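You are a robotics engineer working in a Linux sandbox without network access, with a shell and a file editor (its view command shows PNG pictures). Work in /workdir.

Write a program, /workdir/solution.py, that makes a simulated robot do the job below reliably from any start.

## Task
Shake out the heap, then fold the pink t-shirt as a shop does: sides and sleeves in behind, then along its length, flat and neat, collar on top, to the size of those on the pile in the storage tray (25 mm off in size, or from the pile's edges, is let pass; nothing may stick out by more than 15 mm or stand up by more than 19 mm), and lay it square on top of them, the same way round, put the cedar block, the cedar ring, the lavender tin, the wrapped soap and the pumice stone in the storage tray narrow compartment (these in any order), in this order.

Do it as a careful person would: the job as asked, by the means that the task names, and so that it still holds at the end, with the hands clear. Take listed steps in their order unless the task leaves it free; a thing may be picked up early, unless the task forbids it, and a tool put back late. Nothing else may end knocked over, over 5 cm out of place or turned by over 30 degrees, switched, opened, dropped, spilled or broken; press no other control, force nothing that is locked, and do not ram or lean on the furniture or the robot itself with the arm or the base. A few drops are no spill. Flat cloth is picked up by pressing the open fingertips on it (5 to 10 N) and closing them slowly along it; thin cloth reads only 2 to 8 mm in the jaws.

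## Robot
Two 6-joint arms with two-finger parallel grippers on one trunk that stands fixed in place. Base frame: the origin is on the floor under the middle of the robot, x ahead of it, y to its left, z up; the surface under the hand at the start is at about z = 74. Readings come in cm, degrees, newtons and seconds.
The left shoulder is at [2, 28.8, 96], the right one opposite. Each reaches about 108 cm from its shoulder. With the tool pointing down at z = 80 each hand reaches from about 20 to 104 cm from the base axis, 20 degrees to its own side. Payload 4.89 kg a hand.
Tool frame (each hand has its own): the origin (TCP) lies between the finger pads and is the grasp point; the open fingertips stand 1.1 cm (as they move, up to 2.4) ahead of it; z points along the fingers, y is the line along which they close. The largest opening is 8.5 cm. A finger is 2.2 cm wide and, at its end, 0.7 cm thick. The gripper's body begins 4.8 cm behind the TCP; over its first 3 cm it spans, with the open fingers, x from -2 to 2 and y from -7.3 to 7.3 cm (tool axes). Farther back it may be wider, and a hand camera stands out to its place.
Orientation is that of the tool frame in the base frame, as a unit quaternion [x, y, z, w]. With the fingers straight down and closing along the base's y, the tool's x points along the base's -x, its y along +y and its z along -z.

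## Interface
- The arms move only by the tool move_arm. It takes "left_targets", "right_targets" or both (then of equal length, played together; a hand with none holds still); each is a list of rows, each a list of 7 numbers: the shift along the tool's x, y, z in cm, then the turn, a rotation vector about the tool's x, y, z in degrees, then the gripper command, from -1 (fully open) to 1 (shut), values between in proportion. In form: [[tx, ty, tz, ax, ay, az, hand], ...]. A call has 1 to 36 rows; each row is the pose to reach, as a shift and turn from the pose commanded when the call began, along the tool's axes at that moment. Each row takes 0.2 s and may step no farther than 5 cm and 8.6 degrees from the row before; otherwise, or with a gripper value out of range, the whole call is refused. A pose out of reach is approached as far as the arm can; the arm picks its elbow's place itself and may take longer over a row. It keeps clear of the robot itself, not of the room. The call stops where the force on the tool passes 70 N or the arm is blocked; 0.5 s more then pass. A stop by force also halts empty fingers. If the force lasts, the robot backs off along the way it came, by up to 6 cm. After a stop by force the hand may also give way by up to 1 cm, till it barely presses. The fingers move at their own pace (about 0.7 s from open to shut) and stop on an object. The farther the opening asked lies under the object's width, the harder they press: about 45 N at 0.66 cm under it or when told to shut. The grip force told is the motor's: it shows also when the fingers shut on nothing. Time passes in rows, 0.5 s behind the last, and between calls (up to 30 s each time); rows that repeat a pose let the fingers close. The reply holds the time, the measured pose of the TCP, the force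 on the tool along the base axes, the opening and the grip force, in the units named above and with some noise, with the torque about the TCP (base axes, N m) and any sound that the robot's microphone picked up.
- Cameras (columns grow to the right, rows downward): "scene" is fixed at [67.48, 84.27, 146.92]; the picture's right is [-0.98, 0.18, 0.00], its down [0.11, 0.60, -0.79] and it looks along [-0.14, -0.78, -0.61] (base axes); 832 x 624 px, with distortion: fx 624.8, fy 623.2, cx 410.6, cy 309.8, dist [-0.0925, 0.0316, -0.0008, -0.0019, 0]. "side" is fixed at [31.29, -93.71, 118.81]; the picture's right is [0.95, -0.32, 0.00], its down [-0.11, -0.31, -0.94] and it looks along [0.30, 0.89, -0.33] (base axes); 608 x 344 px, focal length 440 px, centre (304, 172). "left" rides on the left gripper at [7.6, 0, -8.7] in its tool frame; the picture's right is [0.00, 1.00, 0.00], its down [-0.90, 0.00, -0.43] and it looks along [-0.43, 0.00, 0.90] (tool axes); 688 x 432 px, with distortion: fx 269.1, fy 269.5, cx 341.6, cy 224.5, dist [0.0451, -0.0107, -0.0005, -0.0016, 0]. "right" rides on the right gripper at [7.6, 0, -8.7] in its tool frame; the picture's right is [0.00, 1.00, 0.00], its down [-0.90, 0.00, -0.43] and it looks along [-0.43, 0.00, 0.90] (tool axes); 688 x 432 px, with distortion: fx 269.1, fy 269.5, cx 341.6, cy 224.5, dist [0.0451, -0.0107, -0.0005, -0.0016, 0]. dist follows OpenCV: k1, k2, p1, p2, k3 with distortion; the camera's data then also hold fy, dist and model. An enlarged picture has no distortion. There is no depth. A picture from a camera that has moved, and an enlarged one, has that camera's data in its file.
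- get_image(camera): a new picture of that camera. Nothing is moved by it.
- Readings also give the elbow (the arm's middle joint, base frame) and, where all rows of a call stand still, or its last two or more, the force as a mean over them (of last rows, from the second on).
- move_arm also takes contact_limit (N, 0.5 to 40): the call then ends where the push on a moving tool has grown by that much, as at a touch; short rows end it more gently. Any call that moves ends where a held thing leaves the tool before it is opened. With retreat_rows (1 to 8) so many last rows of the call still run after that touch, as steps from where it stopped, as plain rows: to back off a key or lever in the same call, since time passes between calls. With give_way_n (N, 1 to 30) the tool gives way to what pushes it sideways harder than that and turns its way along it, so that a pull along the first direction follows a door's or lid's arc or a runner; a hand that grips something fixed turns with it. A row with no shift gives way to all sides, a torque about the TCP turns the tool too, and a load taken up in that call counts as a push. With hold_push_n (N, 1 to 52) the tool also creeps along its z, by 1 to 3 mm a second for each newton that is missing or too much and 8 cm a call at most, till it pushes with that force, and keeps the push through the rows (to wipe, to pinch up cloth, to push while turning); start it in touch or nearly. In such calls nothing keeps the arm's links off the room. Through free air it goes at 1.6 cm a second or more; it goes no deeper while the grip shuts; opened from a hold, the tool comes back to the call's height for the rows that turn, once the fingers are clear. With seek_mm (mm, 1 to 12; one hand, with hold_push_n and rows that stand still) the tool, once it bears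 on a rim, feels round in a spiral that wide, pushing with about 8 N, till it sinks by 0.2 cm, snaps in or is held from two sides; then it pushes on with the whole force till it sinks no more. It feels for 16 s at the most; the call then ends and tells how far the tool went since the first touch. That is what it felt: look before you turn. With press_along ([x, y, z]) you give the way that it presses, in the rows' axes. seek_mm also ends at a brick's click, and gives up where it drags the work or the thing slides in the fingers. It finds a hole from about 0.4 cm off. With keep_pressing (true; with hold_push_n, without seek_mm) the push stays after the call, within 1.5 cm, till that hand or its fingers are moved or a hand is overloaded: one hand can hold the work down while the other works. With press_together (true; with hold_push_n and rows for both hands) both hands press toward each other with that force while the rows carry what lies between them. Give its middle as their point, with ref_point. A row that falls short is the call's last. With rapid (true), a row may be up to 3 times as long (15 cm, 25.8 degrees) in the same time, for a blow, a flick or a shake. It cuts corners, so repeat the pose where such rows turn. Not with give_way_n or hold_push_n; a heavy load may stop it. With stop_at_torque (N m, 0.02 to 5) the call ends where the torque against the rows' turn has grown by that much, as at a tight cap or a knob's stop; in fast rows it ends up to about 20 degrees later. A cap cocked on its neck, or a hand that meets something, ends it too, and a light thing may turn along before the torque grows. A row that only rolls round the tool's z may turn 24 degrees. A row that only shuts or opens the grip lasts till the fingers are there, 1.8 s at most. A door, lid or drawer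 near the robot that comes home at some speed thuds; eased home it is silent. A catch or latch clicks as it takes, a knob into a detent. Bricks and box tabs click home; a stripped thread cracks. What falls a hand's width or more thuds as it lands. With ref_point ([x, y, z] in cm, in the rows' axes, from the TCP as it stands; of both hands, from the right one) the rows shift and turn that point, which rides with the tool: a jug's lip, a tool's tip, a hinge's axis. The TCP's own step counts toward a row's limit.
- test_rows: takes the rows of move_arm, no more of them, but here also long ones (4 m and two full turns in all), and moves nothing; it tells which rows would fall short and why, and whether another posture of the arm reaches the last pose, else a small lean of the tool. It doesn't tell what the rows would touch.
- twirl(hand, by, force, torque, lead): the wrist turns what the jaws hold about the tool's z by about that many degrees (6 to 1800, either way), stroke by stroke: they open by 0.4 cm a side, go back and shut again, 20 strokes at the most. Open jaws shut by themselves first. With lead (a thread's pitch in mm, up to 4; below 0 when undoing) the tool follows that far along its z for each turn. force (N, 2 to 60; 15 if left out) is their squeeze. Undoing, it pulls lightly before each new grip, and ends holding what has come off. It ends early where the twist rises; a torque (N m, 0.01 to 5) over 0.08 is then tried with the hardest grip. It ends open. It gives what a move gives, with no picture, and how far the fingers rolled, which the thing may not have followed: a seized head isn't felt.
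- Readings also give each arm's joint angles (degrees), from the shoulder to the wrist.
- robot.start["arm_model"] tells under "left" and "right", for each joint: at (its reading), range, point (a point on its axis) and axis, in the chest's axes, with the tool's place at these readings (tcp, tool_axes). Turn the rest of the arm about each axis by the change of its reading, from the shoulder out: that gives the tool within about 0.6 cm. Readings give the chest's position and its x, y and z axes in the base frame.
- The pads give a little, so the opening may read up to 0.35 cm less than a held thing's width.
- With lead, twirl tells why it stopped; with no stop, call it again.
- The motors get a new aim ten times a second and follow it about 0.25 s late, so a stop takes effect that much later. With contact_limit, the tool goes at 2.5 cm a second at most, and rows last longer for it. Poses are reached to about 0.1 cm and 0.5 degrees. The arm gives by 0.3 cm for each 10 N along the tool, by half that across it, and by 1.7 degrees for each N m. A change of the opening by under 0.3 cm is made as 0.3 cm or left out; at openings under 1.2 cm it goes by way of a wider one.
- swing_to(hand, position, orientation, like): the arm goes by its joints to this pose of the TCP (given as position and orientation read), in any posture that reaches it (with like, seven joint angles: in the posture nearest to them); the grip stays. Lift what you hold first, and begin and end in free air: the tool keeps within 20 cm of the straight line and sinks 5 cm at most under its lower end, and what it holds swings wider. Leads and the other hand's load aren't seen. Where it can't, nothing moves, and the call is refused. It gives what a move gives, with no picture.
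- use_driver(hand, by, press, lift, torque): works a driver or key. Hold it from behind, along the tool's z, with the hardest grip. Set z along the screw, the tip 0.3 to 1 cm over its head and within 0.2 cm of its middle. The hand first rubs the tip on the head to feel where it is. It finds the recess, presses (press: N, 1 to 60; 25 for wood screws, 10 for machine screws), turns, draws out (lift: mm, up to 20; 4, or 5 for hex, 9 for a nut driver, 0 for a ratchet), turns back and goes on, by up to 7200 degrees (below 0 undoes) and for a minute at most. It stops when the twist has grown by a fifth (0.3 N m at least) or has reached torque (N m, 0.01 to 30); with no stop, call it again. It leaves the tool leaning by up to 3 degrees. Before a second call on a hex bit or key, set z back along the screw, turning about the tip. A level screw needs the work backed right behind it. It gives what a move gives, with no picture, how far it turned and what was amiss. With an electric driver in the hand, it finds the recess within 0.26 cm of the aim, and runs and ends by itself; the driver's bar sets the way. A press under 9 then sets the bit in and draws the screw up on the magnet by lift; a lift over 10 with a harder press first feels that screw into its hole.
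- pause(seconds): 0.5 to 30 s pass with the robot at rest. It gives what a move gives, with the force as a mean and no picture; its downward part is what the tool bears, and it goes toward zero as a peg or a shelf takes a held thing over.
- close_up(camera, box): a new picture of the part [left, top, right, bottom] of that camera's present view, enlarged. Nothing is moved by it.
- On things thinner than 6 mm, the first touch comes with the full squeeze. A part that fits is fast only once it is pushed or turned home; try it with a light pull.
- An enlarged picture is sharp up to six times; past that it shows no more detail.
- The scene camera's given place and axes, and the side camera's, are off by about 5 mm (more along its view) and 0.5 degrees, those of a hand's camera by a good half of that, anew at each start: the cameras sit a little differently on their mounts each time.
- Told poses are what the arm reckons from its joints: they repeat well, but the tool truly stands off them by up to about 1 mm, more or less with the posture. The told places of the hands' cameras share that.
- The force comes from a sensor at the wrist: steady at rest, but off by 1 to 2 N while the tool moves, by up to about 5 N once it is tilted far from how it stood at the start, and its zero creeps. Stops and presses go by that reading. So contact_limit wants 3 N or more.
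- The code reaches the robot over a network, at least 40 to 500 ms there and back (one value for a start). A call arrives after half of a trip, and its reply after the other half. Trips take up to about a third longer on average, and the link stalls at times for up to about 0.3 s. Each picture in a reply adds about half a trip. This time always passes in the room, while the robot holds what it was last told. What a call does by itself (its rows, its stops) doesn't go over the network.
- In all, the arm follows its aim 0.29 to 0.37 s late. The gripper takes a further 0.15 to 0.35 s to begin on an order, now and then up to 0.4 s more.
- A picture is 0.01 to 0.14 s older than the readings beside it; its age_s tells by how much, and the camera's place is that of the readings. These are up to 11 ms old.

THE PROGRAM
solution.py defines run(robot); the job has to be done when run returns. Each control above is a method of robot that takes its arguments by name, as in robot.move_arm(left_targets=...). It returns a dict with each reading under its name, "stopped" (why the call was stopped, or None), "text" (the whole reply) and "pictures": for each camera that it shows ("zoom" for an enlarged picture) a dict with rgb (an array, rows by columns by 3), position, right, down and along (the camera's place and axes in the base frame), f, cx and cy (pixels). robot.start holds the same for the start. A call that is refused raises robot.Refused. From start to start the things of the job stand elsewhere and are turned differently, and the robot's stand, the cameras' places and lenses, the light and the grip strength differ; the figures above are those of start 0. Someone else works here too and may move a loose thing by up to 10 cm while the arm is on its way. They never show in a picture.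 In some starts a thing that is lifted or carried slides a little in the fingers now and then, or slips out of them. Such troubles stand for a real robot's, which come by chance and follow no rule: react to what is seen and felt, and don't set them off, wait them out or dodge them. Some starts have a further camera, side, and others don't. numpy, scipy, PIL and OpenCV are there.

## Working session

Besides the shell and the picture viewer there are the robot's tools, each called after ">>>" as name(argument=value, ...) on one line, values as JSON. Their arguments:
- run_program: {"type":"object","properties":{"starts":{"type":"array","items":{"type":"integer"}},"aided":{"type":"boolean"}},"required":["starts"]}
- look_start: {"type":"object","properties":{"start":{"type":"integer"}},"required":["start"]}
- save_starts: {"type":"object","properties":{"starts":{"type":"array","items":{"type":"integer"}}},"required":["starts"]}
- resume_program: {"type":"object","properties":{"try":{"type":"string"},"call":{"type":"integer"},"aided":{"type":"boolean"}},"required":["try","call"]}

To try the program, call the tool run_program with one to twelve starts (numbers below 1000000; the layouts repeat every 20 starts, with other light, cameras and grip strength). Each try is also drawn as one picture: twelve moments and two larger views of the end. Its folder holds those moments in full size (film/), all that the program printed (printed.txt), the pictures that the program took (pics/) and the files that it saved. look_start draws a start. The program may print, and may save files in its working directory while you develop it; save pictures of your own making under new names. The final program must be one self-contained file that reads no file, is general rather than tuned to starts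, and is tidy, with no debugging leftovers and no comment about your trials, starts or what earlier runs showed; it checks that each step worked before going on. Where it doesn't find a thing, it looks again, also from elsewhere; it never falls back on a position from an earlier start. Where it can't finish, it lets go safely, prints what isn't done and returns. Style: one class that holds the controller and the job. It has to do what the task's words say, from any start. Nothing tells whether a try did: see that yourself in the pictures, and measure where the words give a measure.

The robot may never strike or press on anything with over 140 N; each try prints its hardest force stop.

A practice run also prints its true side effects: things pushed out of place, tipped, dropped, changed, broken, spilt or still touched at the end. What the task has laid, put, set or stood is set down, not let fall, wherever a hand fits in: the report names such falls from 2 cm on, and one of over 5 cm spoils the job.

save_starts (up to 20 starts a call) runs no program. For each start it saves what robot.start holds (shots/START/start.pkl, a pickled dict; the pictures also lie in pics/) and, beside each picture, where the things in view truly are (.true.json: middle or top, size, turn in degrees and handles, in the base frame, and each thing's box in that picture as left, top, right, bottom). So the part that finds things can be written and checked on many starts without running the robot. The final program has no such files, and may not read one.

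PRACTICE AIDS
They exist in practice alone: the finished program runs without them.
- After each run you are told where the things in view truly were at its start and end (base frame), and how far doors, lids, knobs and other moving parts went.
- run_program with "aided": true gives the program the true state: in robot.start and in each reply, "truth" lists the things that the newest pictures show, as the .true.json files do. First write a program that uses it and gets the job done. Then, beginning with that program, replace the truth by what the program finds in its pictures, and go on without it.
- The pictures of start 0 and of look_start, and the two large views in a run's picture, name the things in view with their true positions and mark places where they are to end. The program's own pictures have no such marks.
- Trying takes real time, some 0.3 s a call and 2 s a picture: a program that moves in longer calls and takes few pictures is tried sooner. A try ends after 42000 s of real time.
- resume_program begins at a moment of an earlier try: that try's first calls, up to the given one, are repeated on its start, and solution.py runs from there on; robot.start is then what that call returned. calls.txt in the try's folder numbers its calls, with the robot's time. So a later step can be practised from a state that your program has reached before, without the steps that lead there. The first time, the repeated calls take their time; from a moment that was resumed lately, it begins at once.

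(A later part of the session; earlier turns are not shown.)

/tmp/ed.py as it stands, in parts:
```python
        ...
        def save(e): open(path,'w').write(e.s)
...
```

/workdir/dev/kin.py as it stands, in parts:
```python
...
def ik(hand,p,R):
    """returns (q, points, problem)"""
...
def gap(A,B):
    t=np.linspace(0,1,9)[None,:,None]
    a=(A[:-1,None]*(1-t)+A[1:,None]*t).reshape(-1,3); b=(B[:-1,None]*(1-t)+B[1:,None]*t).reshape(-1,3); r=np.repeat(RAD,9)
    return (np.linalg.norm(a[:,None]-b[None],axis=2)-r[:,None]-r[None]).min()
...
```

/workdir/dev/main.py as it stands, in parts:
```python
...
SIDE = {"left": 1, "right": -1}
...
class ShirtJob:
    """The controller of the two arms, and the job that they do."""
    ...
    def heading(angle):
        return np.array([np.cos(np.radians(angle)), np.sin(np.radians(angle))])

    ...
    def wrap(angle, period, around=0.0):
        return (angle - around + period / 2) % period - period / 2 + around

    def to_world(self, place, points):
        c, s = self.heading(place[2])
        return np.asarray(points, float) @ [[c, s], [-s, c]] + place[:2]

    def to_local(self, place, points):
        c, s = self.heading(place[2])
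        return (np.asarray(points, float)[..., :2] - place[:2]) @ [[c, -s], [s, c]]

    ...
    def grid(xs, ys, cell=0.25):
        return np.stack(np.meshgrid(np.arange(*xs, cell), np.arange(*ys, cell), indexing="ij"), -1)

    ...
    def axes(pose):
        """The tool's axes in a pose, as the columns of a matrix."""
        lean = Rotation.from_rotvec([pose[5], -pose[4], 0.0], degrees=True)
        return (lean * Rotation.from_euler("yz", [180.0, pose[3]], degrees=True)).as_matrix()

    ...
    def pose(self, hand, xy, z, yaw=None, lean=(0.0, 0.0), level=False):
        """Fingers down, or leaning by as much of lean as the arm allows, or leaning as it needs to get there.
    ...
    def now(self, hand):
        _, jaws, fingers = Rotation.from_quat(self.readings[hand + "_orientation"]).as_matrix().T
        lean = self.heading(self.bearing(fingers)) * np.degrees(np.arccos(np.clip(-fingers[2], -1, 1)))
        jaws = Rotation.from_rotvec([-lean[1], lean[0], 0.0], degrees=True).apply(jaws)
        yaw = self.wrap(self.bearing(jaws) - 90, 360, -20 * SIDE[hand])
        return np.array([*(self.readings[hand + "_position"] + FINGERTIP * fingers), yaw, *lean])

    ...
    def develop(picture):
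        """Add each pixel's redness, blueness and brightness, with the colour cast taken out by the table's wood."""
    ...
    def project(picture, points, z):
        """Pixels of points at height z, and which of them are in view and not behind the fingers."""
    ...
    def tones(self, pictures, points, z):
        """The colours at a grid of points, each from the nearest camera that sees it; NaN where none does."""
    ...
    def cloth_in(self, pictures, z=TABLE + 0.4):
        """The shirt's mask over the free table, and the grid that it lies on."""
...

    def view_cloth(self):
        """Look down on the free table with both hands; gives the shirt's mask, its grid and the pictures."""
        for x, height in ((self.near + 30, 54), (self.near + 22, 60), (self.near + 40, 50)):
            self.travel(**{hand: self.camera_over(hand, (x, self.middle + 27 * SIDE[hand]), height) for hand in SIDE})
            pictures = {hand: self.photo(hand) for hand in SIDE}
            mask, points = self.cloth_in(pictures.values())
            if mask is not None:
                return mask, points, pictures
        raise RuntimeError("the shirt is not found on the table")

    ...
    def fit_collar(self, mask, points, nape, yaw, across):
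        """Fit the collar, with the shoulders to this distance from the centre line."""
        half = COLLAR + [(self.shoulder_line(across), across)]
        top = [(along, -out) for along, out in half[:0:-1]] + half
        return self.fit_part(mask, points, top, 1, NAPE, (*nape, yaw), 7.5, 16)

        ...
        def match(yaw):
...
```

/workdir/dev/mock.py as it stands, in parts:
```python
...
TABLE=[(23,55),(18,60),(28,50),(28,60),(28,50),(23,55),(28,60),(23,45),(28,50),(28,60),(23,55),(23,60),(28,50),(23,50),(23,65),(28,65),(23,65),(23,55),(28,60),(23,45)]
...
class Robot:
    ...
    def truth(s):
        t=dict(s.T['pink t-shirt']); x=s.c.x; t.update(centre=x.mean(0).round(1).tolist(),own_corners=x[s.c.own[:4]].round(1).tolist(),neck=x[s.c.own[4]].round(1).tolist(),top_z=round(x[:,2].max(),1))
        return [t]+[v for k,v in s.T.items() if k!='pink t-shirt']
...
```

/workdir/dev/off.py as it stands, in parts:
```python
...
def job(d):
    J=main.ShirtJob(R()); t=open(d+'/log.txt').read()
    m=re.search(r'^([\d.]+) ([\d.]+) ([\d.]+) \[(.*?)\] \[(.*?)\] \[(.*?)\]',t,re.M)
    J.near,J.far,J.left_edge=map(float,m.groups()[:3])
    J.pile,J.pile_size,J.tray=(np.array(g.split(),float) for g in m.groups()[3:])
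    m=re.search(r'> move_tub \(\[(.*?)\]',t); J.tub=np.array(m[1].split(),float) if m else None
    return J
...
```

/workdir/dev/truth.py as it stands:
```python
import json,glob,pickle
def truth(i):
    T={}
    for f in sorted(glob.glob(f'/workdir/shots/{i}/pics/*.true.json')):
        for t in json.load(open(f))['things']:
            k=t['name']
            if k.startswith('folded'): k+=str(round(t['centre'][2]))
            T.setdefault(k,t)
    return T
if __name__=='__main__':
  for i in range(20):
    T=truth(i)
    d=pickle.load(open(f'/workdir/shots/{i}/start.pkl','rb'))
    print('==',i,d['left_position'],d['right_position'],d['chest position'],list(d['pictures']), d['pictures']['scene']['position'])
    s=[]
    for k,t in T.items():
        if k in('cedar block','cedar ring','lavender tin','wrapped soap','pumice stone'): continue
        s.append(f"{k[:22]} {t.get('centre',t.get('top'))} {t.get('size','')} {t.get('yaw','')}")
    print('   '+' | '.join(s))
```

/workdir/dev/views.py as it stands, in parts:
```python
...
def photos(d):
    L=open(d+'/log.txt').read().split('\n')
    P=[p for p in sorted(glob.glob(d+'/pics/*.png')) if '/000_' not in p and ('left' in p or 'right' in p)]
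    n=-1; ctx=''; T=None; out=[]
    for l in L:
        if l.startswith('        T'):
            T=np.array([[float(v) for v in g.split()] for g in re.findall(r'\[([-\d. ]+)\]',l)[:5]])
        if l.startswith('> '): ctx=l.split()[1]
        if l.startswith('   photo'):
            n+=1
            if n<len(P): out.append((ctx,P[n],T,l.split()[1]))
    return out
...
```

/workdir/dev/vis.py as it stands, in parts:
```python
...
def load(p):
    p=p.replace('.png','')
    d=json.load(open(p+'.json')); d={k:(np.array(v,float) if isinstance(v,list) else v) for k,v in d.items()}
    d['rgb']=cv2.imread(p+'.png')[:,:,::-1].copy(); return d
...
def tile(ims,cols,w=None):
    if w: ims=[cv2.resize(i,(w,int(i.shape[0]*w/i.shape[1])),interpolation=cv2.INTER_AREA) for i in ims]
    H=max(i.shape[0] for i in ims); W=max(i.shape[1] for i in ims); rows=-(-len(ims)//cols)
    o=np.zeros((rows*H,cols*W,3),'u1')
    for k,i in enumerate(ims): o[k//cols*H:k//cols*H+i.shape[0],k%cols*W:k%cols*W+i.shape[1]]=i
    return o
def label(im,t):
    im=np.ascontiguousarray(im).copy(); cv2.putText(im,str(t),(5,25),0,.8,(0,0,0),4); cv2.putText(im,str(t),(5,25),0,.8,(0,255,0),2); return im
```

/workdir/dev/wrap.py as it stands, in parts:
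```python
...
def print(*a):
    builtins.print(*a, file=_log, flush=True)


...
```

View /workdir/dev/o.png

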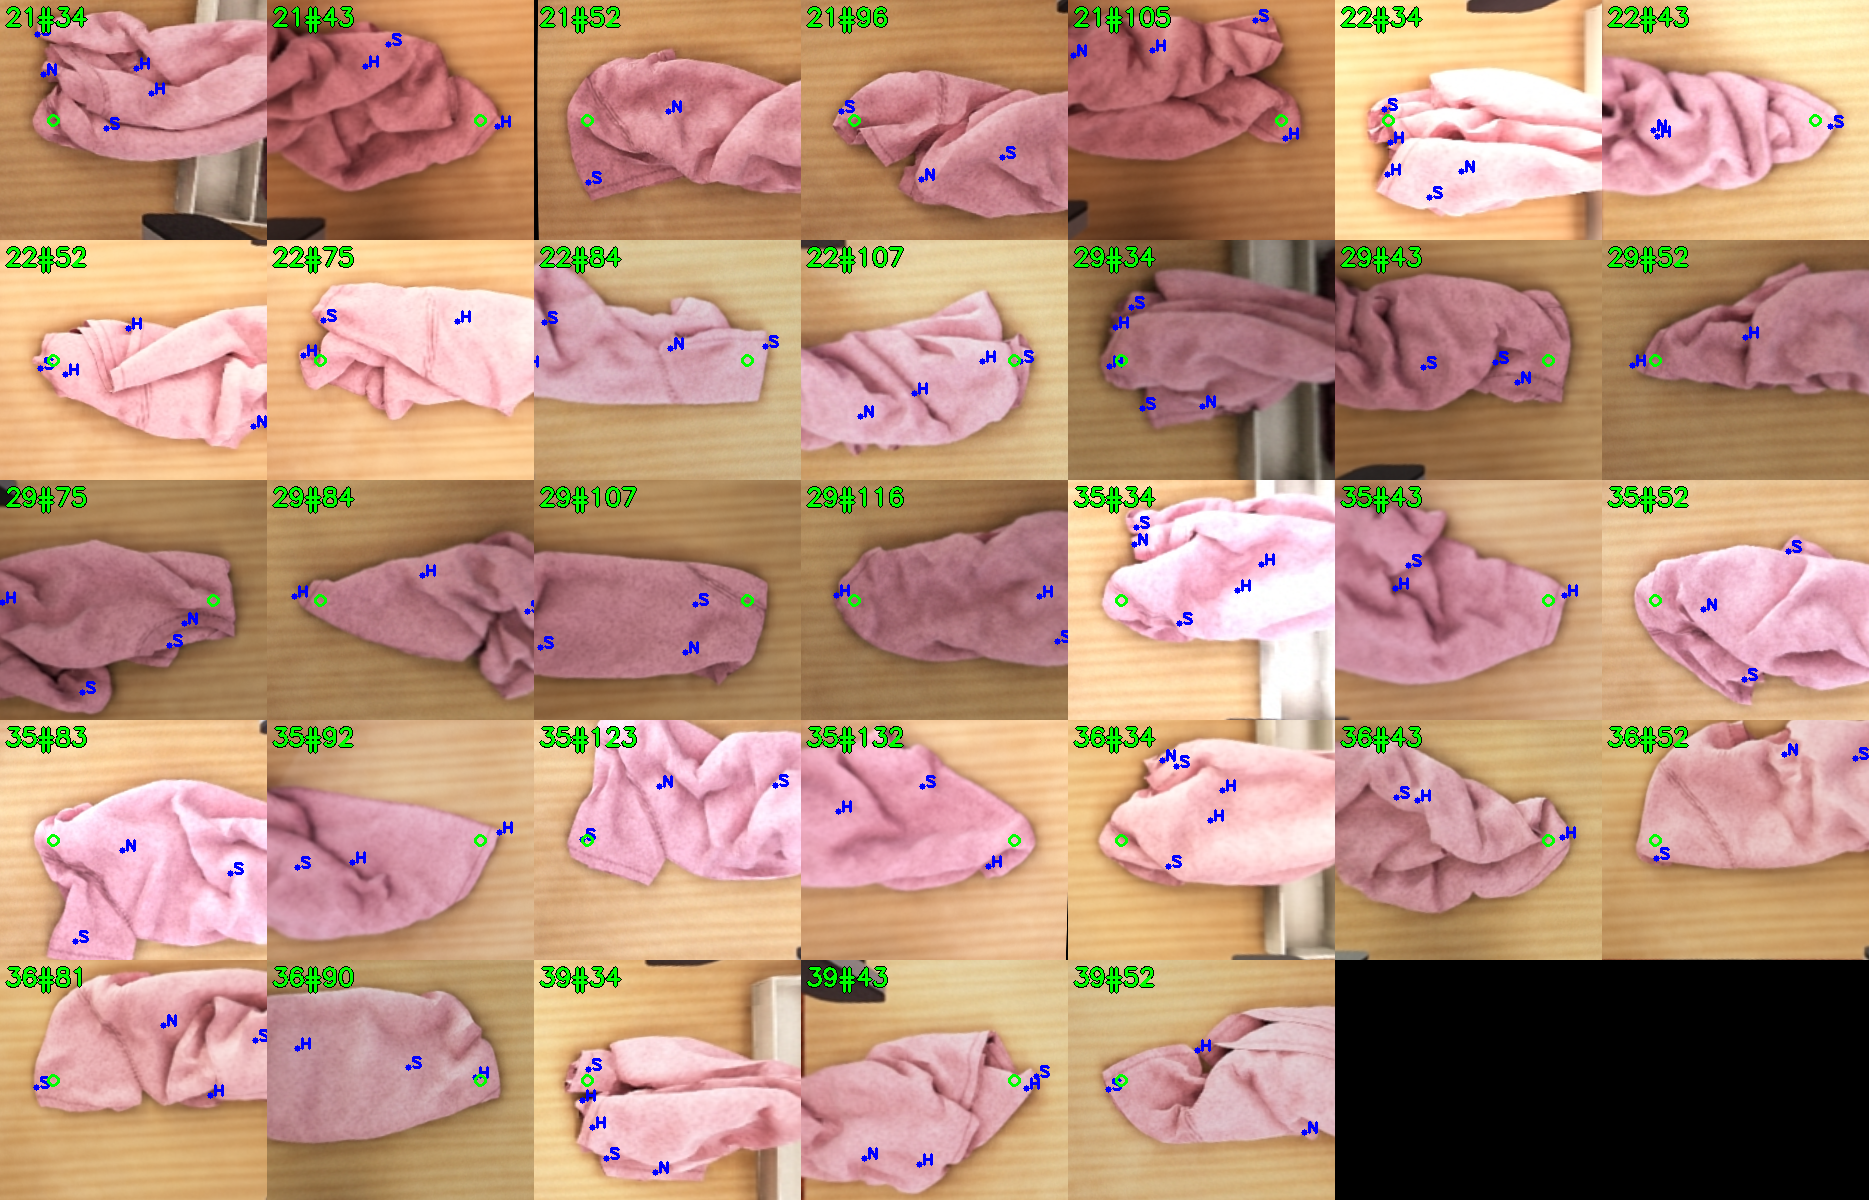

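```bash
cd /workdir; cat > dev/k2.py <<'EOF'
import sys; sys.path.insert(0,'/workdir/dev')
import numpy as np, main
from kin import ik,gap
J=main.ShirtJob.__new__(main.ShirtJob)
L=sorted(set([(23,55),(18,60),(28,50),(28,60),(23,45),(23,60),(23,50),(23,65),(28,65)]))
def ev(P):
    S={};bad=''
    for h,p in P.items():
        R=J.axes(p); q,S[h],b=ik(h,p[:3]-2.5*R[:,2],R); bad+=b and h[0]+b
    g=gap(S['left'],S['right']) if all(v is not None for v in S.values()) else -9
    return g,bad,[np.linalg.norm(P[h][4:]) for h in P], min(S['right'][5:,0]) 
if __name__=='__main__':
  for beta in (0,15,25,35,45):
   for dy,db in ((4,90),(14,90),(4,90+beta),(14,90+beta)):
    if beta==0 and db!=90: continue
    out=[]
    for near,le in L:
        te=le-72; n=J.heading(beta); d=J.heading(db)
        M=np.array([near+48-23.5*n[0],te+dy+12*n[1]])
        r=[]
        for s,z in ((0,70),(4,60),(14,52),(27,42)):
            P={h:J.pose(h,M+d*s+n*17.5*main.SIDE[h],74+z,beta-180*(h=='left')) for h in main.SIDE}
            r.append(ev(P))
        out.append((min(x[0] for x in r),max(x[2][0] for x in r),max(x[2][1] for x in r),min(x[3] for x in r),''.join(x[1] for x in r)))
    print(beta,dy,db,'gap',[round(o[0]) for o in out],'leanL',[round(o[1]) for o in out],'leanR',max(round(o[2]) for o in out),'xmin %.0f'%min(o[3] for o in out),{o[4] for o in out})
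EOF
python3 dev/k2.py; python3 - <<'EOF'
import sys; sys.path.insert(0,'/workdir/dev')
import numpy as np
from truth import truth
from mock import TABLE as TT
for i in range(20):
    t=truth(i)['storage tray']; a=np.radians((t['yaw']+45)%90-45); c=t['centre']
    ys=[c[1]+21.5*np.cos(a)+e*20.5*np.sin(a) for e in (-1,1)]
    print(i,TT[i],'free near/far end %.1f %.1f'%tuple(TT[i][1]-y for y in ys), 'tray x0 %.1f'%(c[0]-20.5-TT[i][0]))
EOF
```

```text
0 4 90 gap [5, 9, 7, 6, 4, 3, 6, 4, 3] leanL [37, 59, 53, 48, 44, 39, 59, 48, 43] leanR 10 xmin 25 {'', 'lq5=-176'}
0 14 90 gap [2, 6, 4, 3, 2, 0, 4, 2, 0] leanL [30, 48, 44, 39, 34, 31, 48, 40, 38] leanR 20 xmin 22 {'', 'lq5=-176', 'lq5=175', 'lq5=180'}
0 4 90 gap [5, 9, 7, 6, 4, 3, 6, 4, 3] leanL [37, 59, 53, 48, 44, 39, 59, 48, 43] leanR 10 xmin 25 {'', 'lq5=-176'}
0 14 90 gap [2, 6, 4, 3, 2, 0, 4, 2, 0] leanL [30, 48, 44, 39, 34, 31, 48, 40, 38] leanR 20 xmin 22 {'', 'lq5=-176', 'lq5=175', 'lq5=180'}
15 4 90 gap [8, 14, 12, 10, 7, 5, 11, 7, 5] leanL [33, 50, 45, 40, 37, 33, 51, 42, 39] leanR 10 xmin 26 {''}
15 14 90 gap [3, 10, 7, 5, 4, 1, 7, 4, 1] leanL [26, 40, 37, 33, 30, 28, 42, 36, 33] leanR 18 xmin 24 {'', 'lq5=-177', 'lq5=-178'}
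15 4 105 gap [8, 16, 14, 11, 8, 6, 13, 8, 6] leanL [33, 50, 45, 40, 37, 33, 51, 42, 39] leanR 10 xmin 19 {''}
15 14 105 gap [3, 11, 8, 6, 4, 1, 8, 4, 1] leanL [26, 40, 37, 33, 30, 28, 42, 36, 33] leanR 18 xmin 19 {'', 'lq5=-177', 'lq5=-178'}
25 4 90 gap [10, 18, 15, 13, 10, 8, 15, 10, 8] leanL [30, 45, 42, 37, 35, 32, 46, 39, 36] leanR 11 xmin 29 {''}
25 14 90 gap [5, 13, 10, 8, 5, 3, 10, 6, 3] leanL [24, 37, 35, 32, 28, 27, 39, 34, 31] leanR 20 xmin 26 {''}
25 4 115 gap [10, 18, 18, 15, 11, 8, 17, 11, 9] leanL [30, 45, 42, 37, 35, 32, 46, 39, 36] leanR 11 xmin 17 {''}
25 14 115 gap [3, 15, 11, 8, 5, 3, 11, 6, 3] leanL [24, 37, 35, 32, 28, 27, 39, 34, 31] leanR 20 xmin 17 {''}
35 4 90 gap [13, 18, 18, 16, 13, 11, 18, 13, 11] leanL [27, 42, 39, 34, 31, 30, 44, 38, 35] leanR 14 xmin 32 {''}
35 14 90 gap [7, 16, 13, 11, 8, 5, 13, 8, 5] leanL [22, 34, 31, 30, 27, 26, 38, 33, 32] leanR 21 xmin 29 {''}
35 4 125 gap [13, 20, 19, 18, 15, 11, 19, 16, 12] leanL [27, 42, 39, 34, 31, 30, 44, 38, 35] leanR 14 xmin 17 {''}
35 14 125 gap [5, 18, 15, 11, 7, 4, 16, 9, 6] leanL [22, 34, 31, 30, 27, 26, 38, 33, 32] leanR 21 xmin 17 {''}
45 4 90 gap [16, 19, 19, 18, 17, 14, 19, 17, 15] leanL [25, 41, 36, 33, 30, 28, 42, 36, 33] leanR 16 xmin 35 {''}
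45 14 90 gap [10, 18, 17, 14, 11, 8, 17, 12, 9] leanL [21, 33, 30, 28, 27, 26, 36, 31, 30] leanR 24 xmin 33 {''}
45 4 135 gap [17, 21, 20, 19, 18, 14, 20, 18, 16] leanL [25, 41, 36, 33, 30, 28, 42, 36, 33] leanR 16 xmin 18 {''}
45 14 135 gap [8, 19, 18, 14, 10, 7, 18, 13, 9] leanL [21, 33, 30, 28, 27, 26, 36, 31, 30] leanR 24 xmin 18 {''}
0 (23, 55) free near/far end 73.0 75.1 tray x0 4.1
1 (18, 60) free near/far end 69.5 73.8 tray x0 5.2
2 (28, 50) free near/far end 75.4 75.4 tray x0 4.4
3 (28, 60) free near/far end 74.4 73.0 tray x0 4.0
4 (28, 50) free near/far end 74.4 74.4 tray x0 4.9
5 (23, 55) free near/far end 73.5 73.5 tray x0 4.3
6 (28, 60) free near/far end 70.6 74.9 tray x0 5.7
7 (23, 45) free near/far end 73.3 74.7 tray x0 3.8
8 (28, 50) free near/far end 73.3 74.7 tray x0 4.1
9 (28, 60) free near/far end 73.7 72.3 tray x0 4.7
10 (23, 55) free near/far end 74.8 74.0 tray x0 4.1
11 (23, 60) free near/far end 74.0 74.0 tray x0 2.5
12 (28, 50) free near/far end 71.0 73.1 tray x0 4.6
13 (23, 50) free near/far end 74.6 71.7 tray x0 3.7
14 (23, 65) free near/far end 73.9 74.7 tray x0 3.7
15 (28, 65) free near/far end 75.0 73.6 tray x0 3.0
16 (23, 65) free near/far end 75.3 73.9 tray x0 4.2
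17 (23, 55) free near/far end 75.0 73.6 tray x0 3.4
18 (28, 60) free near/far end 72.0 69.9 tray x0 3.6
19 (23, 45) free near/far end 71.4 70.6 tray x0 3.2
```

```bash
cd /workdir; cat > dev/cases.py <<'EOF'
"""all view_cloth pairs of given runs as (name, job, pictures, truth)"""
import sys,re,glob,pickle; sys.path.insert(0,'/workdir/dev')
from views import *
import main
def job(d):
    J=main.ShirtJob.__new__(main.ShirtJob); J.holding=set(); J.tub=None
    for l in open(d+'/log.txt'):
        m=re.match(r'([\d.]+) ([\d.]+) ([\d.]+) \[(.*?)\] \[(.*?)\] \[(.*?)\]',l)
        if m:
            J.near,J.far,J.left_edge=map(float,m.groups()[:3]); J.pile,J.pile_size,J.tray=(np.array(g.split(),float) for g in m.groups()[3:])
            J.tub=np.array([J.far-12.1,J.middle-14,180.]); return J
def cases(dirs):
    for d in dirs:
        J=job(d) or job('runs/009_'+d.split('_')[-1]); P=photos(d)
        for k in range(len(P)-1):
            if P[k][0]=='view_cloth' and 'left' in P[k][1] and P[k+1][0]=='view_cloth':
                pics={h:dict(J.develop({a:b for a,b in load(P[k+i][1]).items() if not isinstance(b,str)}),shut=False) for i,h in enumerate(('left','right'))}
                yield d.split('/')[-1].replace('_start','s')[1:]+P[k][3],J,pics,P[k+1][2]
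def shirt_view(J,pic,place,l=(44,72),w=(-30,30),res=.15):
    G=J.grid(l,w,res)[::-1,::-1]; u,v,_=J.project(pic,J.to_world(place,G),74.4)
    return cv2.remap(pic['rgb'],u,v,cv2.INTER_LINEAR)
EOF
cat > dev/t1.py <<'EOF'
from cases import *
ims=[]
for name,J,pics,T in cases(sorted(glob.glob('runs/009_*')+glob.glob('runs/014_*')+glob.glob('runs/011_*'))):
    mask,points=J.cloth_in(pics.values())
    if mask is None or mask.sum()/16<1400 or T is None: continue
    best=None
    for yaw in range(0,360,24):
        p,m=J.fit_collar(mask,points,T[4][:2],yaw,19.0)
        if best is None or m<best[1]: best=(p,m)
    p,m=best; nape=J.to_world(p,main.NAPE)
    print(name,'area',mask.sum()//16,'miss %.2f'%m,'nape',nape.round(),'yaw %.0f'%J.wrap(p[2],360),'HHSS local',J.to_local(p,T[:4]).round().astype(int).tolist())
    if m<0.7:
        pic=min(pics.values(),key=lambda c:np.linalg.norm(c['position'][:2]-nape))
        im=shirt_view(J,pic,p)
        for q,n in zip(J.to_local(p,T[:4]),'HHSS'): cv2.putText(im,n,(int((30-q[1])/.15),int((72-q[0])/.15)),0,.5,(0,0,255),2)
        ims.append(label(im,name))
save('dev/o.png',tile(ims,4))
EOF
python3 dev/t1.py
```

```text
09s0#44 area 1484 miss 0.39 nape [54. -4.] yaw -133 HHSS local [[62, 19], [60, -23], [14, -24], [61, 19]]
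09s0#54 area 2333 miss 0.59 nape [62. 36.] yaw 70 HHSS local [[10, -9], [21, 9], [64, 38], [50, -21]]
09s0#65 area 2328 miss 0.61 nape [63. 36.] yaw 70 HHSS local [[10, -9], [21, 9], [64, 38], [50, -21]]
09s0#76 area 2330 miss 0.60 nape [63. 36.] yaw 69 HHSS local [[10, -9], [21, 8], [63, 38], [50, -21]]
09s2#44 area 2025 miss 0.14 nape [ 56. -17.] yaw -123 HHSS local [[40, -33], [0, -19], [52, -35], [62, 15]]
09s2#54 area 3122 miss 0.11 nape [ 52. -24.] yaw -90 HHSS local [[0, 21], [-2, -21], [50, -9], [51, 34]]
09s2#64 area 3186 miss 0.24 nape [ 65. -14.] yaw -70 HHSS local [[-1, -15], [10, 32], [54, 29], [52, -35]]
09s2#74 area 3265 miss 0.31 nape [ 58. -18.] yaw -83 HHSS local [[1, 26], [1, -19], [53, -25], [52, 26]]
09s2#84 area 3045 miss 0.49 nape [ 78. -10.] yaw -54 HHSS local [[-5, -6], [17, 28], [60, 15], [39, -36]]
09s2#94 area 3336 miss 0.21 nape [ 56. -18.] yaw -82 HHSS local [[0, 24], [0, -20], [52, -24], [50, 31]]
09s2#104 area 2982 miss 0.29 nape [ 57. -16.] yaw -83 HHSS local [[0, -15], [9, 23], [48, 30], [51, -27]]
09s2#115 area 3168 miss 0.22 nape [ 53. -18.] yaw -86 HHSS local [[0, 23], [3, -17], [56, -18], [49, 32]]
09s7#44 area 1825 miss 0.41 nape [ 46. -12.] yaw -147 HHSS local [[53, -28], [14, -32], [62, -22], [62, 20]]
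09s7#54 area 2964 miss 0.11 nape [ 46. -26.] yaw -92 HHSS local [[0, 19], [1, -23], [51, -7], [51, 34]]
09s7#65 area 2963 miss 0.11 nape [ 46. -26.] yaw -93 HHSS local [[0, 19], [1, -23], [51, -7], [51, 34]]
09s7#76 area 2962 miss 0.10 nape [ 46. -26.] yaw -92 HHSS local [[0, 19], [1, -23], [51, -7], [51, 34]]
11s7#12 area 2966 miss 0.10 nape [ 46. -26.] yaw -93 HHSS local [[0, 19], [1, -23], [51, -7], [51, 34]]
14s21#65 area 1780 miss 0.27 nape [45. 53.] yaw 122 HHSS local [[43, 33], [2, 13], [50, 34], [62, -16]]
14s21#78 area 1646 miss 0.18 nape [43. 60.] yaw 91 HHSS local [[43, 13], [0, 19], [52, 7], [46, -28]]
14s21#86 area 1645 miss 0.17 nape [43. 60.] yaw 91 HHSS local [[43, 13], [0, 19], [52, 7], [46, -29]]
14s21#118 area 1863 miss 0.34 nape [36. 46.] yaw 132 HHSS local [[49, 20], [6, 12], [49, 34], [53, -33]]
14s21#131 area 2907 miss 0.15 nape [44. 59.] yaw 91 HHSS local [[0, -20], [6, 21], [51, 9], [52, -35]]
14s21#145 area 3010 miss 0.50 nape [45. 61.] yaw 88 HHSS local [[-3, 16], [1, -17], [53, -34], [52, 6]]
14s22#97 area 1738 miss 0.18 nape [ 54. -11.] yaw -126 HHSS local [[3, -17], [41, -25], [62, 26], [51, -36]]
14s22#120 area 1843 miss 0.97 nape [50. 21.] yaw 112 HHSS local [[64, 15], [21, 10], [17, -9], [79, -33]]
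14s29#65 area 1933 miss 0.95 nape [ 65. -12.] yaw -91 HHSS local [[13, -28], [-6, 11], [34, -25], [64, -10]]
14s29#97 area 1845 miss 0.89 nape [ 67. -11.] yaw -91 HHSS local [[13, -29], [-6, 7], [35, -28], [63, -12]]
14s29#129 area 1813 miss 0.22 nape [57. -4.] yaw -123 HHSS local [[41, -35], [1, -19], [52, -36], [62, 12]]
14s35#65 area 1901 miss 1.01 nape [59. 59.] yaw 135 HHSS local [[49, 43], [5, 33], [59, 30], [66, -5]]
14s35#73 area 1901 miss 0.91 nape [58. 58.] yaw 136 HHSS local [[50, 43], [6, 34], [59, 29], [65, -6]]
14s35#105 area 1914 miss 0.69 nape [56. 58.] yaw 135 HHSS local [[49, 41], [5, 30], [58, 29], [63, -7]]
14s35#113 area 1913 miss 0.72 nape [55. 55.] yaw 137 HHSS local [[51, 39], [7, 29], [60, 26], [64, -10]]
14s35#145 area 2010 miss 0.17 nape [47. 46.] yaw 141 HHSS local [[53, 22], [14, 19], [50, 36], [53, -32]]
14s35#158 area 2693 miss 0.15 nape [53. 60.] yaw 90 HHSS local [[18, -11], [14, 22], [51, 10], [50, -34]]
14s36#65 area 1742 miss 0.25 nape [47. 47.] yaw 140 HHSS local [[56, 27], [11, 26], [51, 34], [58, -27]]
14s36#103 area 2037 miss 0.21 nape [40. 49.] yaw 133 HHSS local [[44, 23], [6, 14], [49, 35], [54, -34]]
14s36#116 area 2387 miss 0.14 nape [48. 60.] yaw 87 HHSS local [[21, -15], [4, 18], [54, 8], [51, -35]]
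```

View /workdir/dev/o.png

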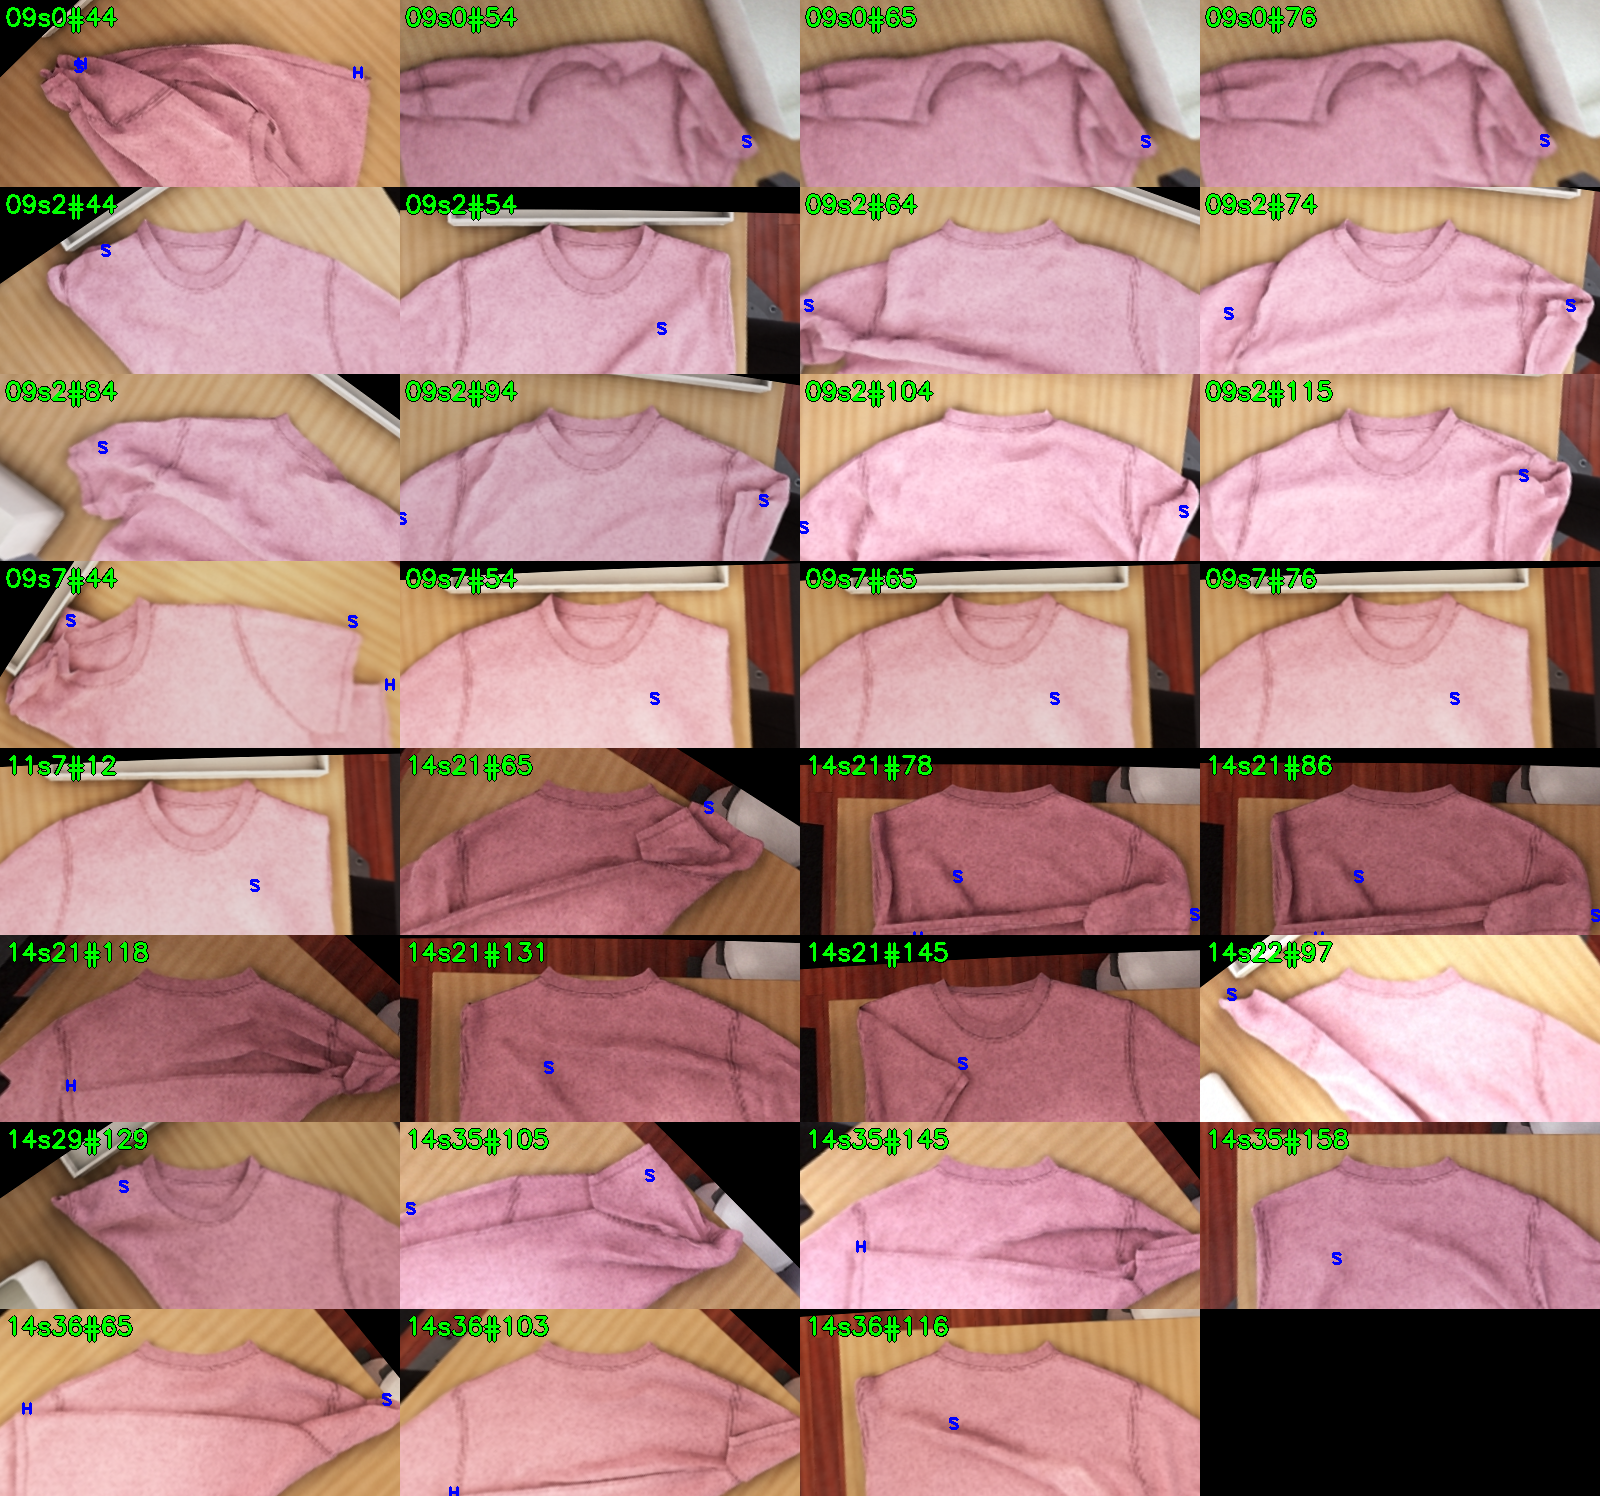

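```bash
cd /workdir; for d in runs/013_start7 runs/012_start7 runs/011_start7; do grep -E "^ +[0-9]+s c" $d/log.txt | awk '/hold_push/{print prev; print} {prev=$0}' | cut -c1-200; echo; done; grep -h "hold_push\|refused" runs/014_*/log.txt | grep -v "} *|" | cut -c1-260 | head; grep -n "move_arm" runs/013_start7/calls.txt | head -3 | cut -c1-300
```

```text
   44s c131.4 #7 n10   | l [61.3 36.1 74.0 -89.8 -0.1 0.1] e0.1 F[0.8 -0.7 0.4] w5.99 g0 | r [61.2 -22.6 73.9 89.8 0.0 0.0] e0.1 F[-0.1 0.6 0.2] w5.99 g0 
   213s c138.1 #8 n14 {hold_push_n:9}  | l [61.4 36.2 74.2 -90.1 0.4 -0.1] e0.5 F[-1.0 -0.6 9.1] w0.4 g33 | r [61.3 -22.5 74.1 89.8 0.2 0.2] e0.5 F[0.2 0.8 8.8] w0.43 g33 
   593s c157.2 #24 n10   | l [68.6 39.6 74.3 -90.0 -2.8 0.0] e0.1 F[0.5 -0.1 -0.1] w4.64 g0 | r [77.4 -11.6 74.5 89.8 -2.5 -0.1] e0.3 F[0.3 0.8 0.6] w4.55 g0 
   831s c165.5 #25 n14 {hold_push_n:9}  | l [66.9 39.6 74.1 -89.8 -7.0 0.1] e0.6 F[1.1 0.6 8.6] w0.4 g33 | r [75.3 -11.6 74.1 90.0 -6.6 0.3] e0.6 F[1.3 -1.5 8.6] w0.43 g7 
   1112s c179.2 #35 n13   | l [57.3 39.9 74.3 -0.5 -12.1 -4.5] e0.3 F[-0.2 0.2 -0.8] w5.04 g0 | r [34.2 40.3 74.5 -0.3 0.1 -4.0] e0.3 F[-0.1 0.6 1.3] w5.0 g0 
   1402s c187.5 #36 n14 {hold_push_n:9}  | l [57.0 38.1 74.3 -0.3 -11.9 -9.8] e0.5 F[-0.7 2.9 9.3] w0.72 g14 | r [34.5 38.3 74.2 -0.3 -0.1 -10.0] e0.6 F[-1.2 2.1 8.9] w0.52 g8 
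   1944s c214.9 #60 n8   | l [33.4 -21.5 73.7 -0.3 -0.3 1.8] e0.0 F[0.1 -0.5 1.1] w8.05 g0 | r [56.5 -21.8 73.8 -0.8 -12.1 4.6] e0.1 F[0.4 0.7 1.8] w8.05 g0 
   2195s c219.4 #61 n14 {hold_push_n:9}  | l [33.5 -18.2 74.6 -0.7 3.4 9.5] e0.4 F[0.7 -3.0 7.6] w0.88 g33 | r [56.5 -18.2 74.8 -0.3 -11.7 11.4] e0.2 F[0.4 -0.7 10.5] w1.04 g28 

   78s c151.4 #16 n9   | l [60.5 36.2 74.5 -90.2 0.1 -0.1] e0.0 F[0.4 0.1 0.1] w5.99 g0 | r [60.3 -22.9 74.6 90.0 0.0 -0.2] e0.2 F[0.3 0.9 0.9] w5.99 g0 
   352s c160.8 #17 n4 {hold_push_n:9}  | l [60.5 36.1 74.1 -90.2 0.1 -0.1] e0.4 F[-1.4 -0.3 9.6] w0.56 g6 | r [60.4 -22.8 74.1 90.0 0.1 -0.1] e0.5 F[-0.4 0.7 9.3] w0.49 g6 
   643s c181.3 #32 n9   | l [47.6 40.4 74.5 -91.1 -0.2 0.3] e0.1 F[0.3 0.0 0.2] w6.05 g0 | r [46.8 -19.9 74.5 89.1 0.1 -0.4] e0.2 F[0.1 0.6 0.9] w5.96 g0 
   852s c190.1 #33 n4 {hold_push_n:9}  | l [47.6 40.5 74.2 -91.1 0.2 0.3] e0.3 F[1.1 -0.1 2.5] w0.4 g6 | r [46.8 -19.8 74.1 89.1 -0.0 -0.3] e0.4 F[-2.8 0.2 14.0] w0.43 g9 
   1131s c210.8 #47 n13   | l [71.9 10.9 75.0 -0.8 -11.9 0.2] e0.1 F[-0.3 0.4 -1.1] w5.96 g0 | r [51.8 11.1 74.7 -1.0 -0.0 -0.1] e0.2 F[0.4 0.3 1.2] w5.99 g0 
   1413s c219.9 #48 n4 {hold_push_n:9}  | l [71.8 11.0 74.5 -0.6 -11.7 0.2] e0.6 F[-0.1 2.0 9.6] w0.68 g14 | r [51.8 11.1 74.3 -1.0 -0.1 0.0] e0.4 F[0.8 -0.2 9.0] w0.43 g12 
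   1481s c221.7 #49 n5   | r [51.8 11.1 74.5 -1.0 0.1 -0.0] e0.4 F[0.2 1.1 1.5] w7.04 g0 
   1760s c229.8 #52 n4 {hold_push_n:9}  | r [51.9 11.2 74.3 -0.9 -0.1 0.0] e0.2 F[-0.5 0.0 9.2] w0.65 g8 

   89s c151.1 #16 n9   | l [60.4 36.2 74.5 -89.9 -0.2 -0.1] e0.1 F[0.7 -0.2 0.0] w5.99 g0 | r [60.7 -22.9 74.6 90.3 0.2 -0.1] e0.2 F[0.3 0.1 -0.3] w6.05 g0 
   336s c160.2 #17 n4 {hold_push_n:9}  | l [60.5 36.2 74.1 -90.0 0.1 -0.2] e0.4 F[0.7 -2.1 9.2] w0.43 g8 | r [60.6 -22.9 74.1 90.3 0.0 -0.2] e0.4 F[-1.6 0.7 8.5] w0.52 g6 
   626s c179.1 #34 n9   | l [48.7 40.4 74.5 -91.0 -0.1 -0.4] e0.2 F[0.4 -0.5 -0.2] w5.96 g0 | r [47.7 -19.2 74.5 89.0 0.0 0.2] e0.2 F[-0.3 0.5 1.0] w6.05 g0 
   827s c187.7 #35 n4 {hold_push_n:9}  | l [48.8 40.4 74.2 -91.0 -0.0 -0.3] e0.3 F[0.9 0.6 7.8] w0.43 g4 | r [47.7 -19.2 74.1 89.0 -0.1 0.2] e0.4 F[-0.9 0.0 9.0] w0.4 g5 

   4548s c194.5 #83 n14 {hold_push_n:9} stopped in row 6 (right hand): the held thing left the tool; the comma | r [25.7 -2.1 73.6 96.2 0.0 -0.2] e1.0 F[0.4 -0.1 0.4] w4.6 g0 
   3133s c131.3 #70 n14 {hold_push_n:9} stopped in row 7 (right hand): the held thing left the tool; the comma | r [77.8 -4.6 73.9 124.3 0.1 0.1] e0.8 F[0.9 0.6 0.7] w4.03 g0 
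   5081s c207.8 #110 n14 {hold_push_n:9} stopped in row 6 (right hand): the held thing left the tool; the comma | r [77.0 -3.9 73.7 127.8 0.1 0.1] e0.9 F[-0.6 0.7 -0.8] w4.58 g0 
folding the shirt: a move was refused (the controller broke the call off; the robot may have moved)
   3760s c137.3 #70 n14 {hold_push_n:9} stopped in row 6 (left hand): the held thing left the tool; the comman | l [69.9 41.8 73.7 -115.5 0.0 0.0] e0.9 F[0.4 -0.4 1.5] w4.48 g0 
   3904s c149.0 #78 n14 {hold_push_n:9} stopped in row 7 (left hand): the held thing left the tool; the comman | l [70.0 42.1 73.8 -112.7 0.0 0.0] e0.9 F[0.6 0.5 0.5] w3.92 g0 
   4041s c160.9 #86 n14 {hold_push_n:9} stopped in row 7 (left hand): the held thing left the tool; the comman | l [70.0 42.1 73.7 -113.6 0.0 0.0] e0.9 F[0.8 0.0 1.3] w4.0 g0 
1:1 2.6 s move_arm
4:4 4.6 s move_arm
7:7 6.5 s move_arm
```

```bash
cd /workdir; cat > dev/t2.py <<'EOF'
from cases import *
import pickle
F=['09s2#44','09s2#54','09s2#74','09s2#94','09s2#115','09s7#54','09s7#65','11s7#12','14s21#145','14s29#129']
B=['09s2#64','09s2#104','14s21#65','14s21#78','14s21#118','14s21#131','14s22#97','14s35#145','14s35#158','14s36#65','14s36#103','14s36#116']
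out=[];acc=[]
for name,J,pics,T in cases(sorted(glob.glob('runs/009_*')+glob.glob('runs/014_*')+glob.glob('runs/011_*'))):
    if name not in F+B: continue
    mask,points=J.cloth_in(pics.values())
    p,m=min((J.fit_collar(mask,points,T[4][:2],yaw,15.0) for yaw in range(0,360,24)),key=lambda a:a[1])
    nape=J.to_world(p,main.NAPE)
    pic=min(pics.values(),key=lambda c:np.linalg.norm(c['position'][:2]-nape))
    out.append((name,name in F,J,pic,p))
    if name in F:
        G=J.grid((52,70),(-14,14),.04)[::-1,::-1]; L=J.tones([pic],J.to_world(p,G),74.4)[...,2]; L=np.nan_to_num(L,nan=5)
        L=L-cv2.GaussianBlur(L,(0,0),30); acc.append(L/np.abs(L[150:]).mean())
pickle.dump(out,open('/tmp/necks.pkl','wb'))
A=np.mean(acc,0); im=np.clip(128+30*A,0,255).astype('u1'); im=cv2.cvtColor(im,cv2.COLOR_GRAY2RGB)
for l in range(54,70,2):
    cv2.putText(im,str(l),(0,int((70-l)/.04)),0,.5,(255,255,0),1)
    for w in range(-12,13,2): cv2.drawMarker(im,(int((14-w)/.04),int((70-l)/.04)),(255,0,0),0,5)
save('dev/o.png',cv2.resize(im,None,fx=1.6,fy=1.6))
EOF
python3 dev/t2.py; ls runs/014_start21/pics | grep zoom; ls runs/014_start3*/pics runs/01[123]*/pics | grep zoom
```

```text
150_zoom.json
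150_zoom.png
089_zoom.json
089_zoom.png
089_zoom.json
089_zoom.png
142_zoom.json
142_zoom.png
145_zoom.json
145_zoom.png
078_zoom.json
078_zoom.png
128_zoom.json
128_zoom.png
131_zoom.json
131_zoom.png
149_zoom.json
149_zoom.png
152_zoom.json
152_zoom.png
176_zoom.json
176_zoom.png
104_zoom.json
104_zoom.png
107_zoom.json
107_zoom.png
```

View /workdir/dev/o.png

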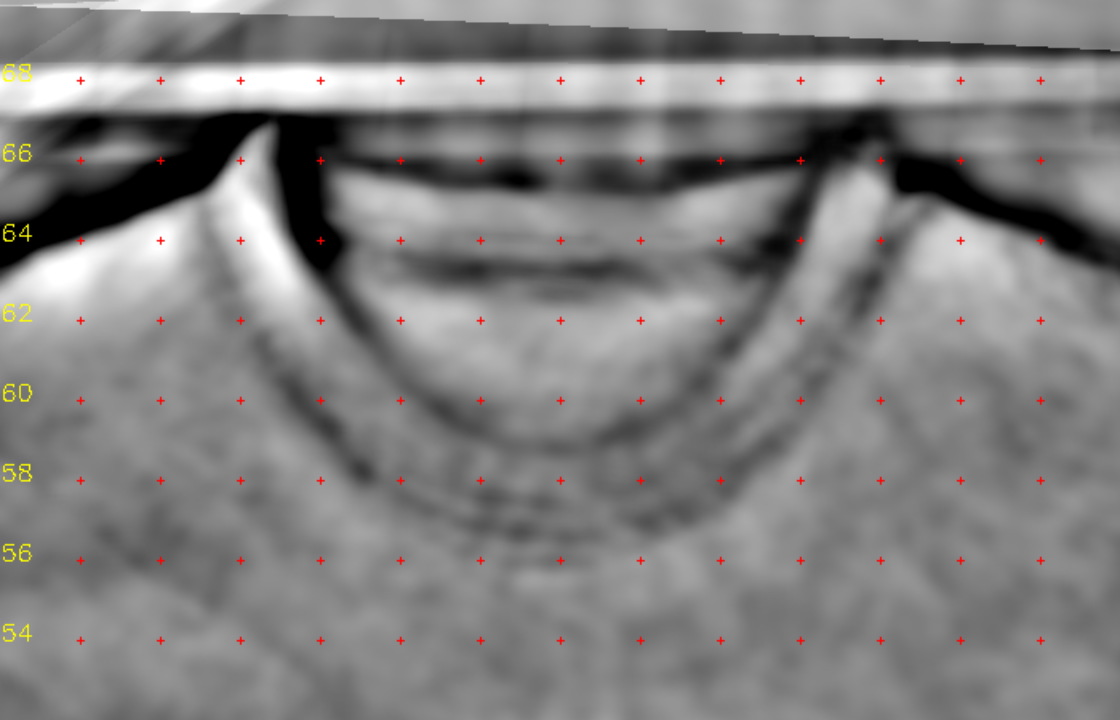

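```bash
cd /workdir; cat > dev/t3.py <<'EOF'
from cases import *
import pickle,time
def score(self,picture,place,side=-1,mode=0):
    rings=self.grid((-1.2,3.5),(-1.0,5.4),0.1)
    arcs=(rings[...,:1]+(7.7,6.5))*np.moveaxis(self.heading(180-side*10*rings[...,1]),0,-1)
    scores=[]
    for centre in self.grid((65.3,67.8),(-1.2,1.3),0.4).reshape(-1,2):
        light=self.tones([picture],self.to_world(place,arcs+centre),74.4)[...,2]
        sectors=cv2.resize(np.nan_to_num(light),(4,len(light)),interpolation=cv2.INTER_AREA)
        dips=np.minimum(sectors[:-14],sectors[14:])-sectors[7:-7] if mode<2 else (sectors[:-14]+sectors[14:])/2-sectors[7:-7]
        both=np.r_[dips[3:8].max(0),dips[25:31].max(0)]
        scores.append(np.sort(both)[1] if mode%2==0 else np.sort(both)[:5].mean())
    return max(scores)
for name,front,J,pic,p in pickle.load(open('/tmp/necks.pkl','rb')):
    print(name.ljust(10),'F' if front else 'b',*['|'+' '.join('%5.0f'%(1000*score(J,pic,p,s,m)) for s in(-1,1)) for m in range(4)])
EOF
time python3 dev/t3.py
```

```text
09s2#44    F |   64    47 |   72    61 |   83    73 |   91    84
09s2#54    F |   63    64 |   71    76 |   86    91 |   95    96
09s2#64    b |   -7    -2 |   -4    -3 |    6     7 |    8     7
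09s2#74    F |   58    57 |   60    57 |   85    73 |   85    77
09s2#94    F |   56    56 |   60    58 |   82    75 |   84    77
09s2#104   b |  -20    -7 |  -26    -5 |   10     6 |   14     9
09s2#115   F |   56    58 |   58    56 |   69    67 |   76    75
09s7#54    F |   41    44 |   52    66 |   79    74 |   87    97
09s7#65    F |   51    48 |   57    76 |   78    77 |   90   104
11s7#12    F |   49    47 |   58    71 |   75    76 |   87   100
14s21#65   b |    9    -3 |   17    -1 |   24    12 |   26    13
14s21#78   b |    0     7 |    2     7 |   15    12 |   13    17
14s21#118  b |    3   -11 |   -2    -8 |   15    16 |   29    14
14s21#131  b |  -20    -6 |  -15     1 |    8    16 |   11    20
14s21#145  F |   35    46 |   56    64 |   75    83 |   91    94
14s22#97   b |   -7    -5 |   -5    -4 |    1     1 |    2     1
14s29#129  F |   71    42 |   66    56 |   86    57 |   95    75
14s35#145  b |   -2    -7 |   -0    -3 |   12     6 |   13    10
14s35#158  b |  -12     5 |   -3     7 |   10    13 |   11    19
14s36#65   b |  -29   -27 |  -28   -19 |   -6     2 |    2     5
14s36#103  b |   -3   -10 |    0    -3 |   13     6 |   12     7
14s36#116  b |   -1    -1 |    1    -2 |   11     7 |   11     8
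real	0m7.191s
user	0m7.229s
sys	0m0.132s
```

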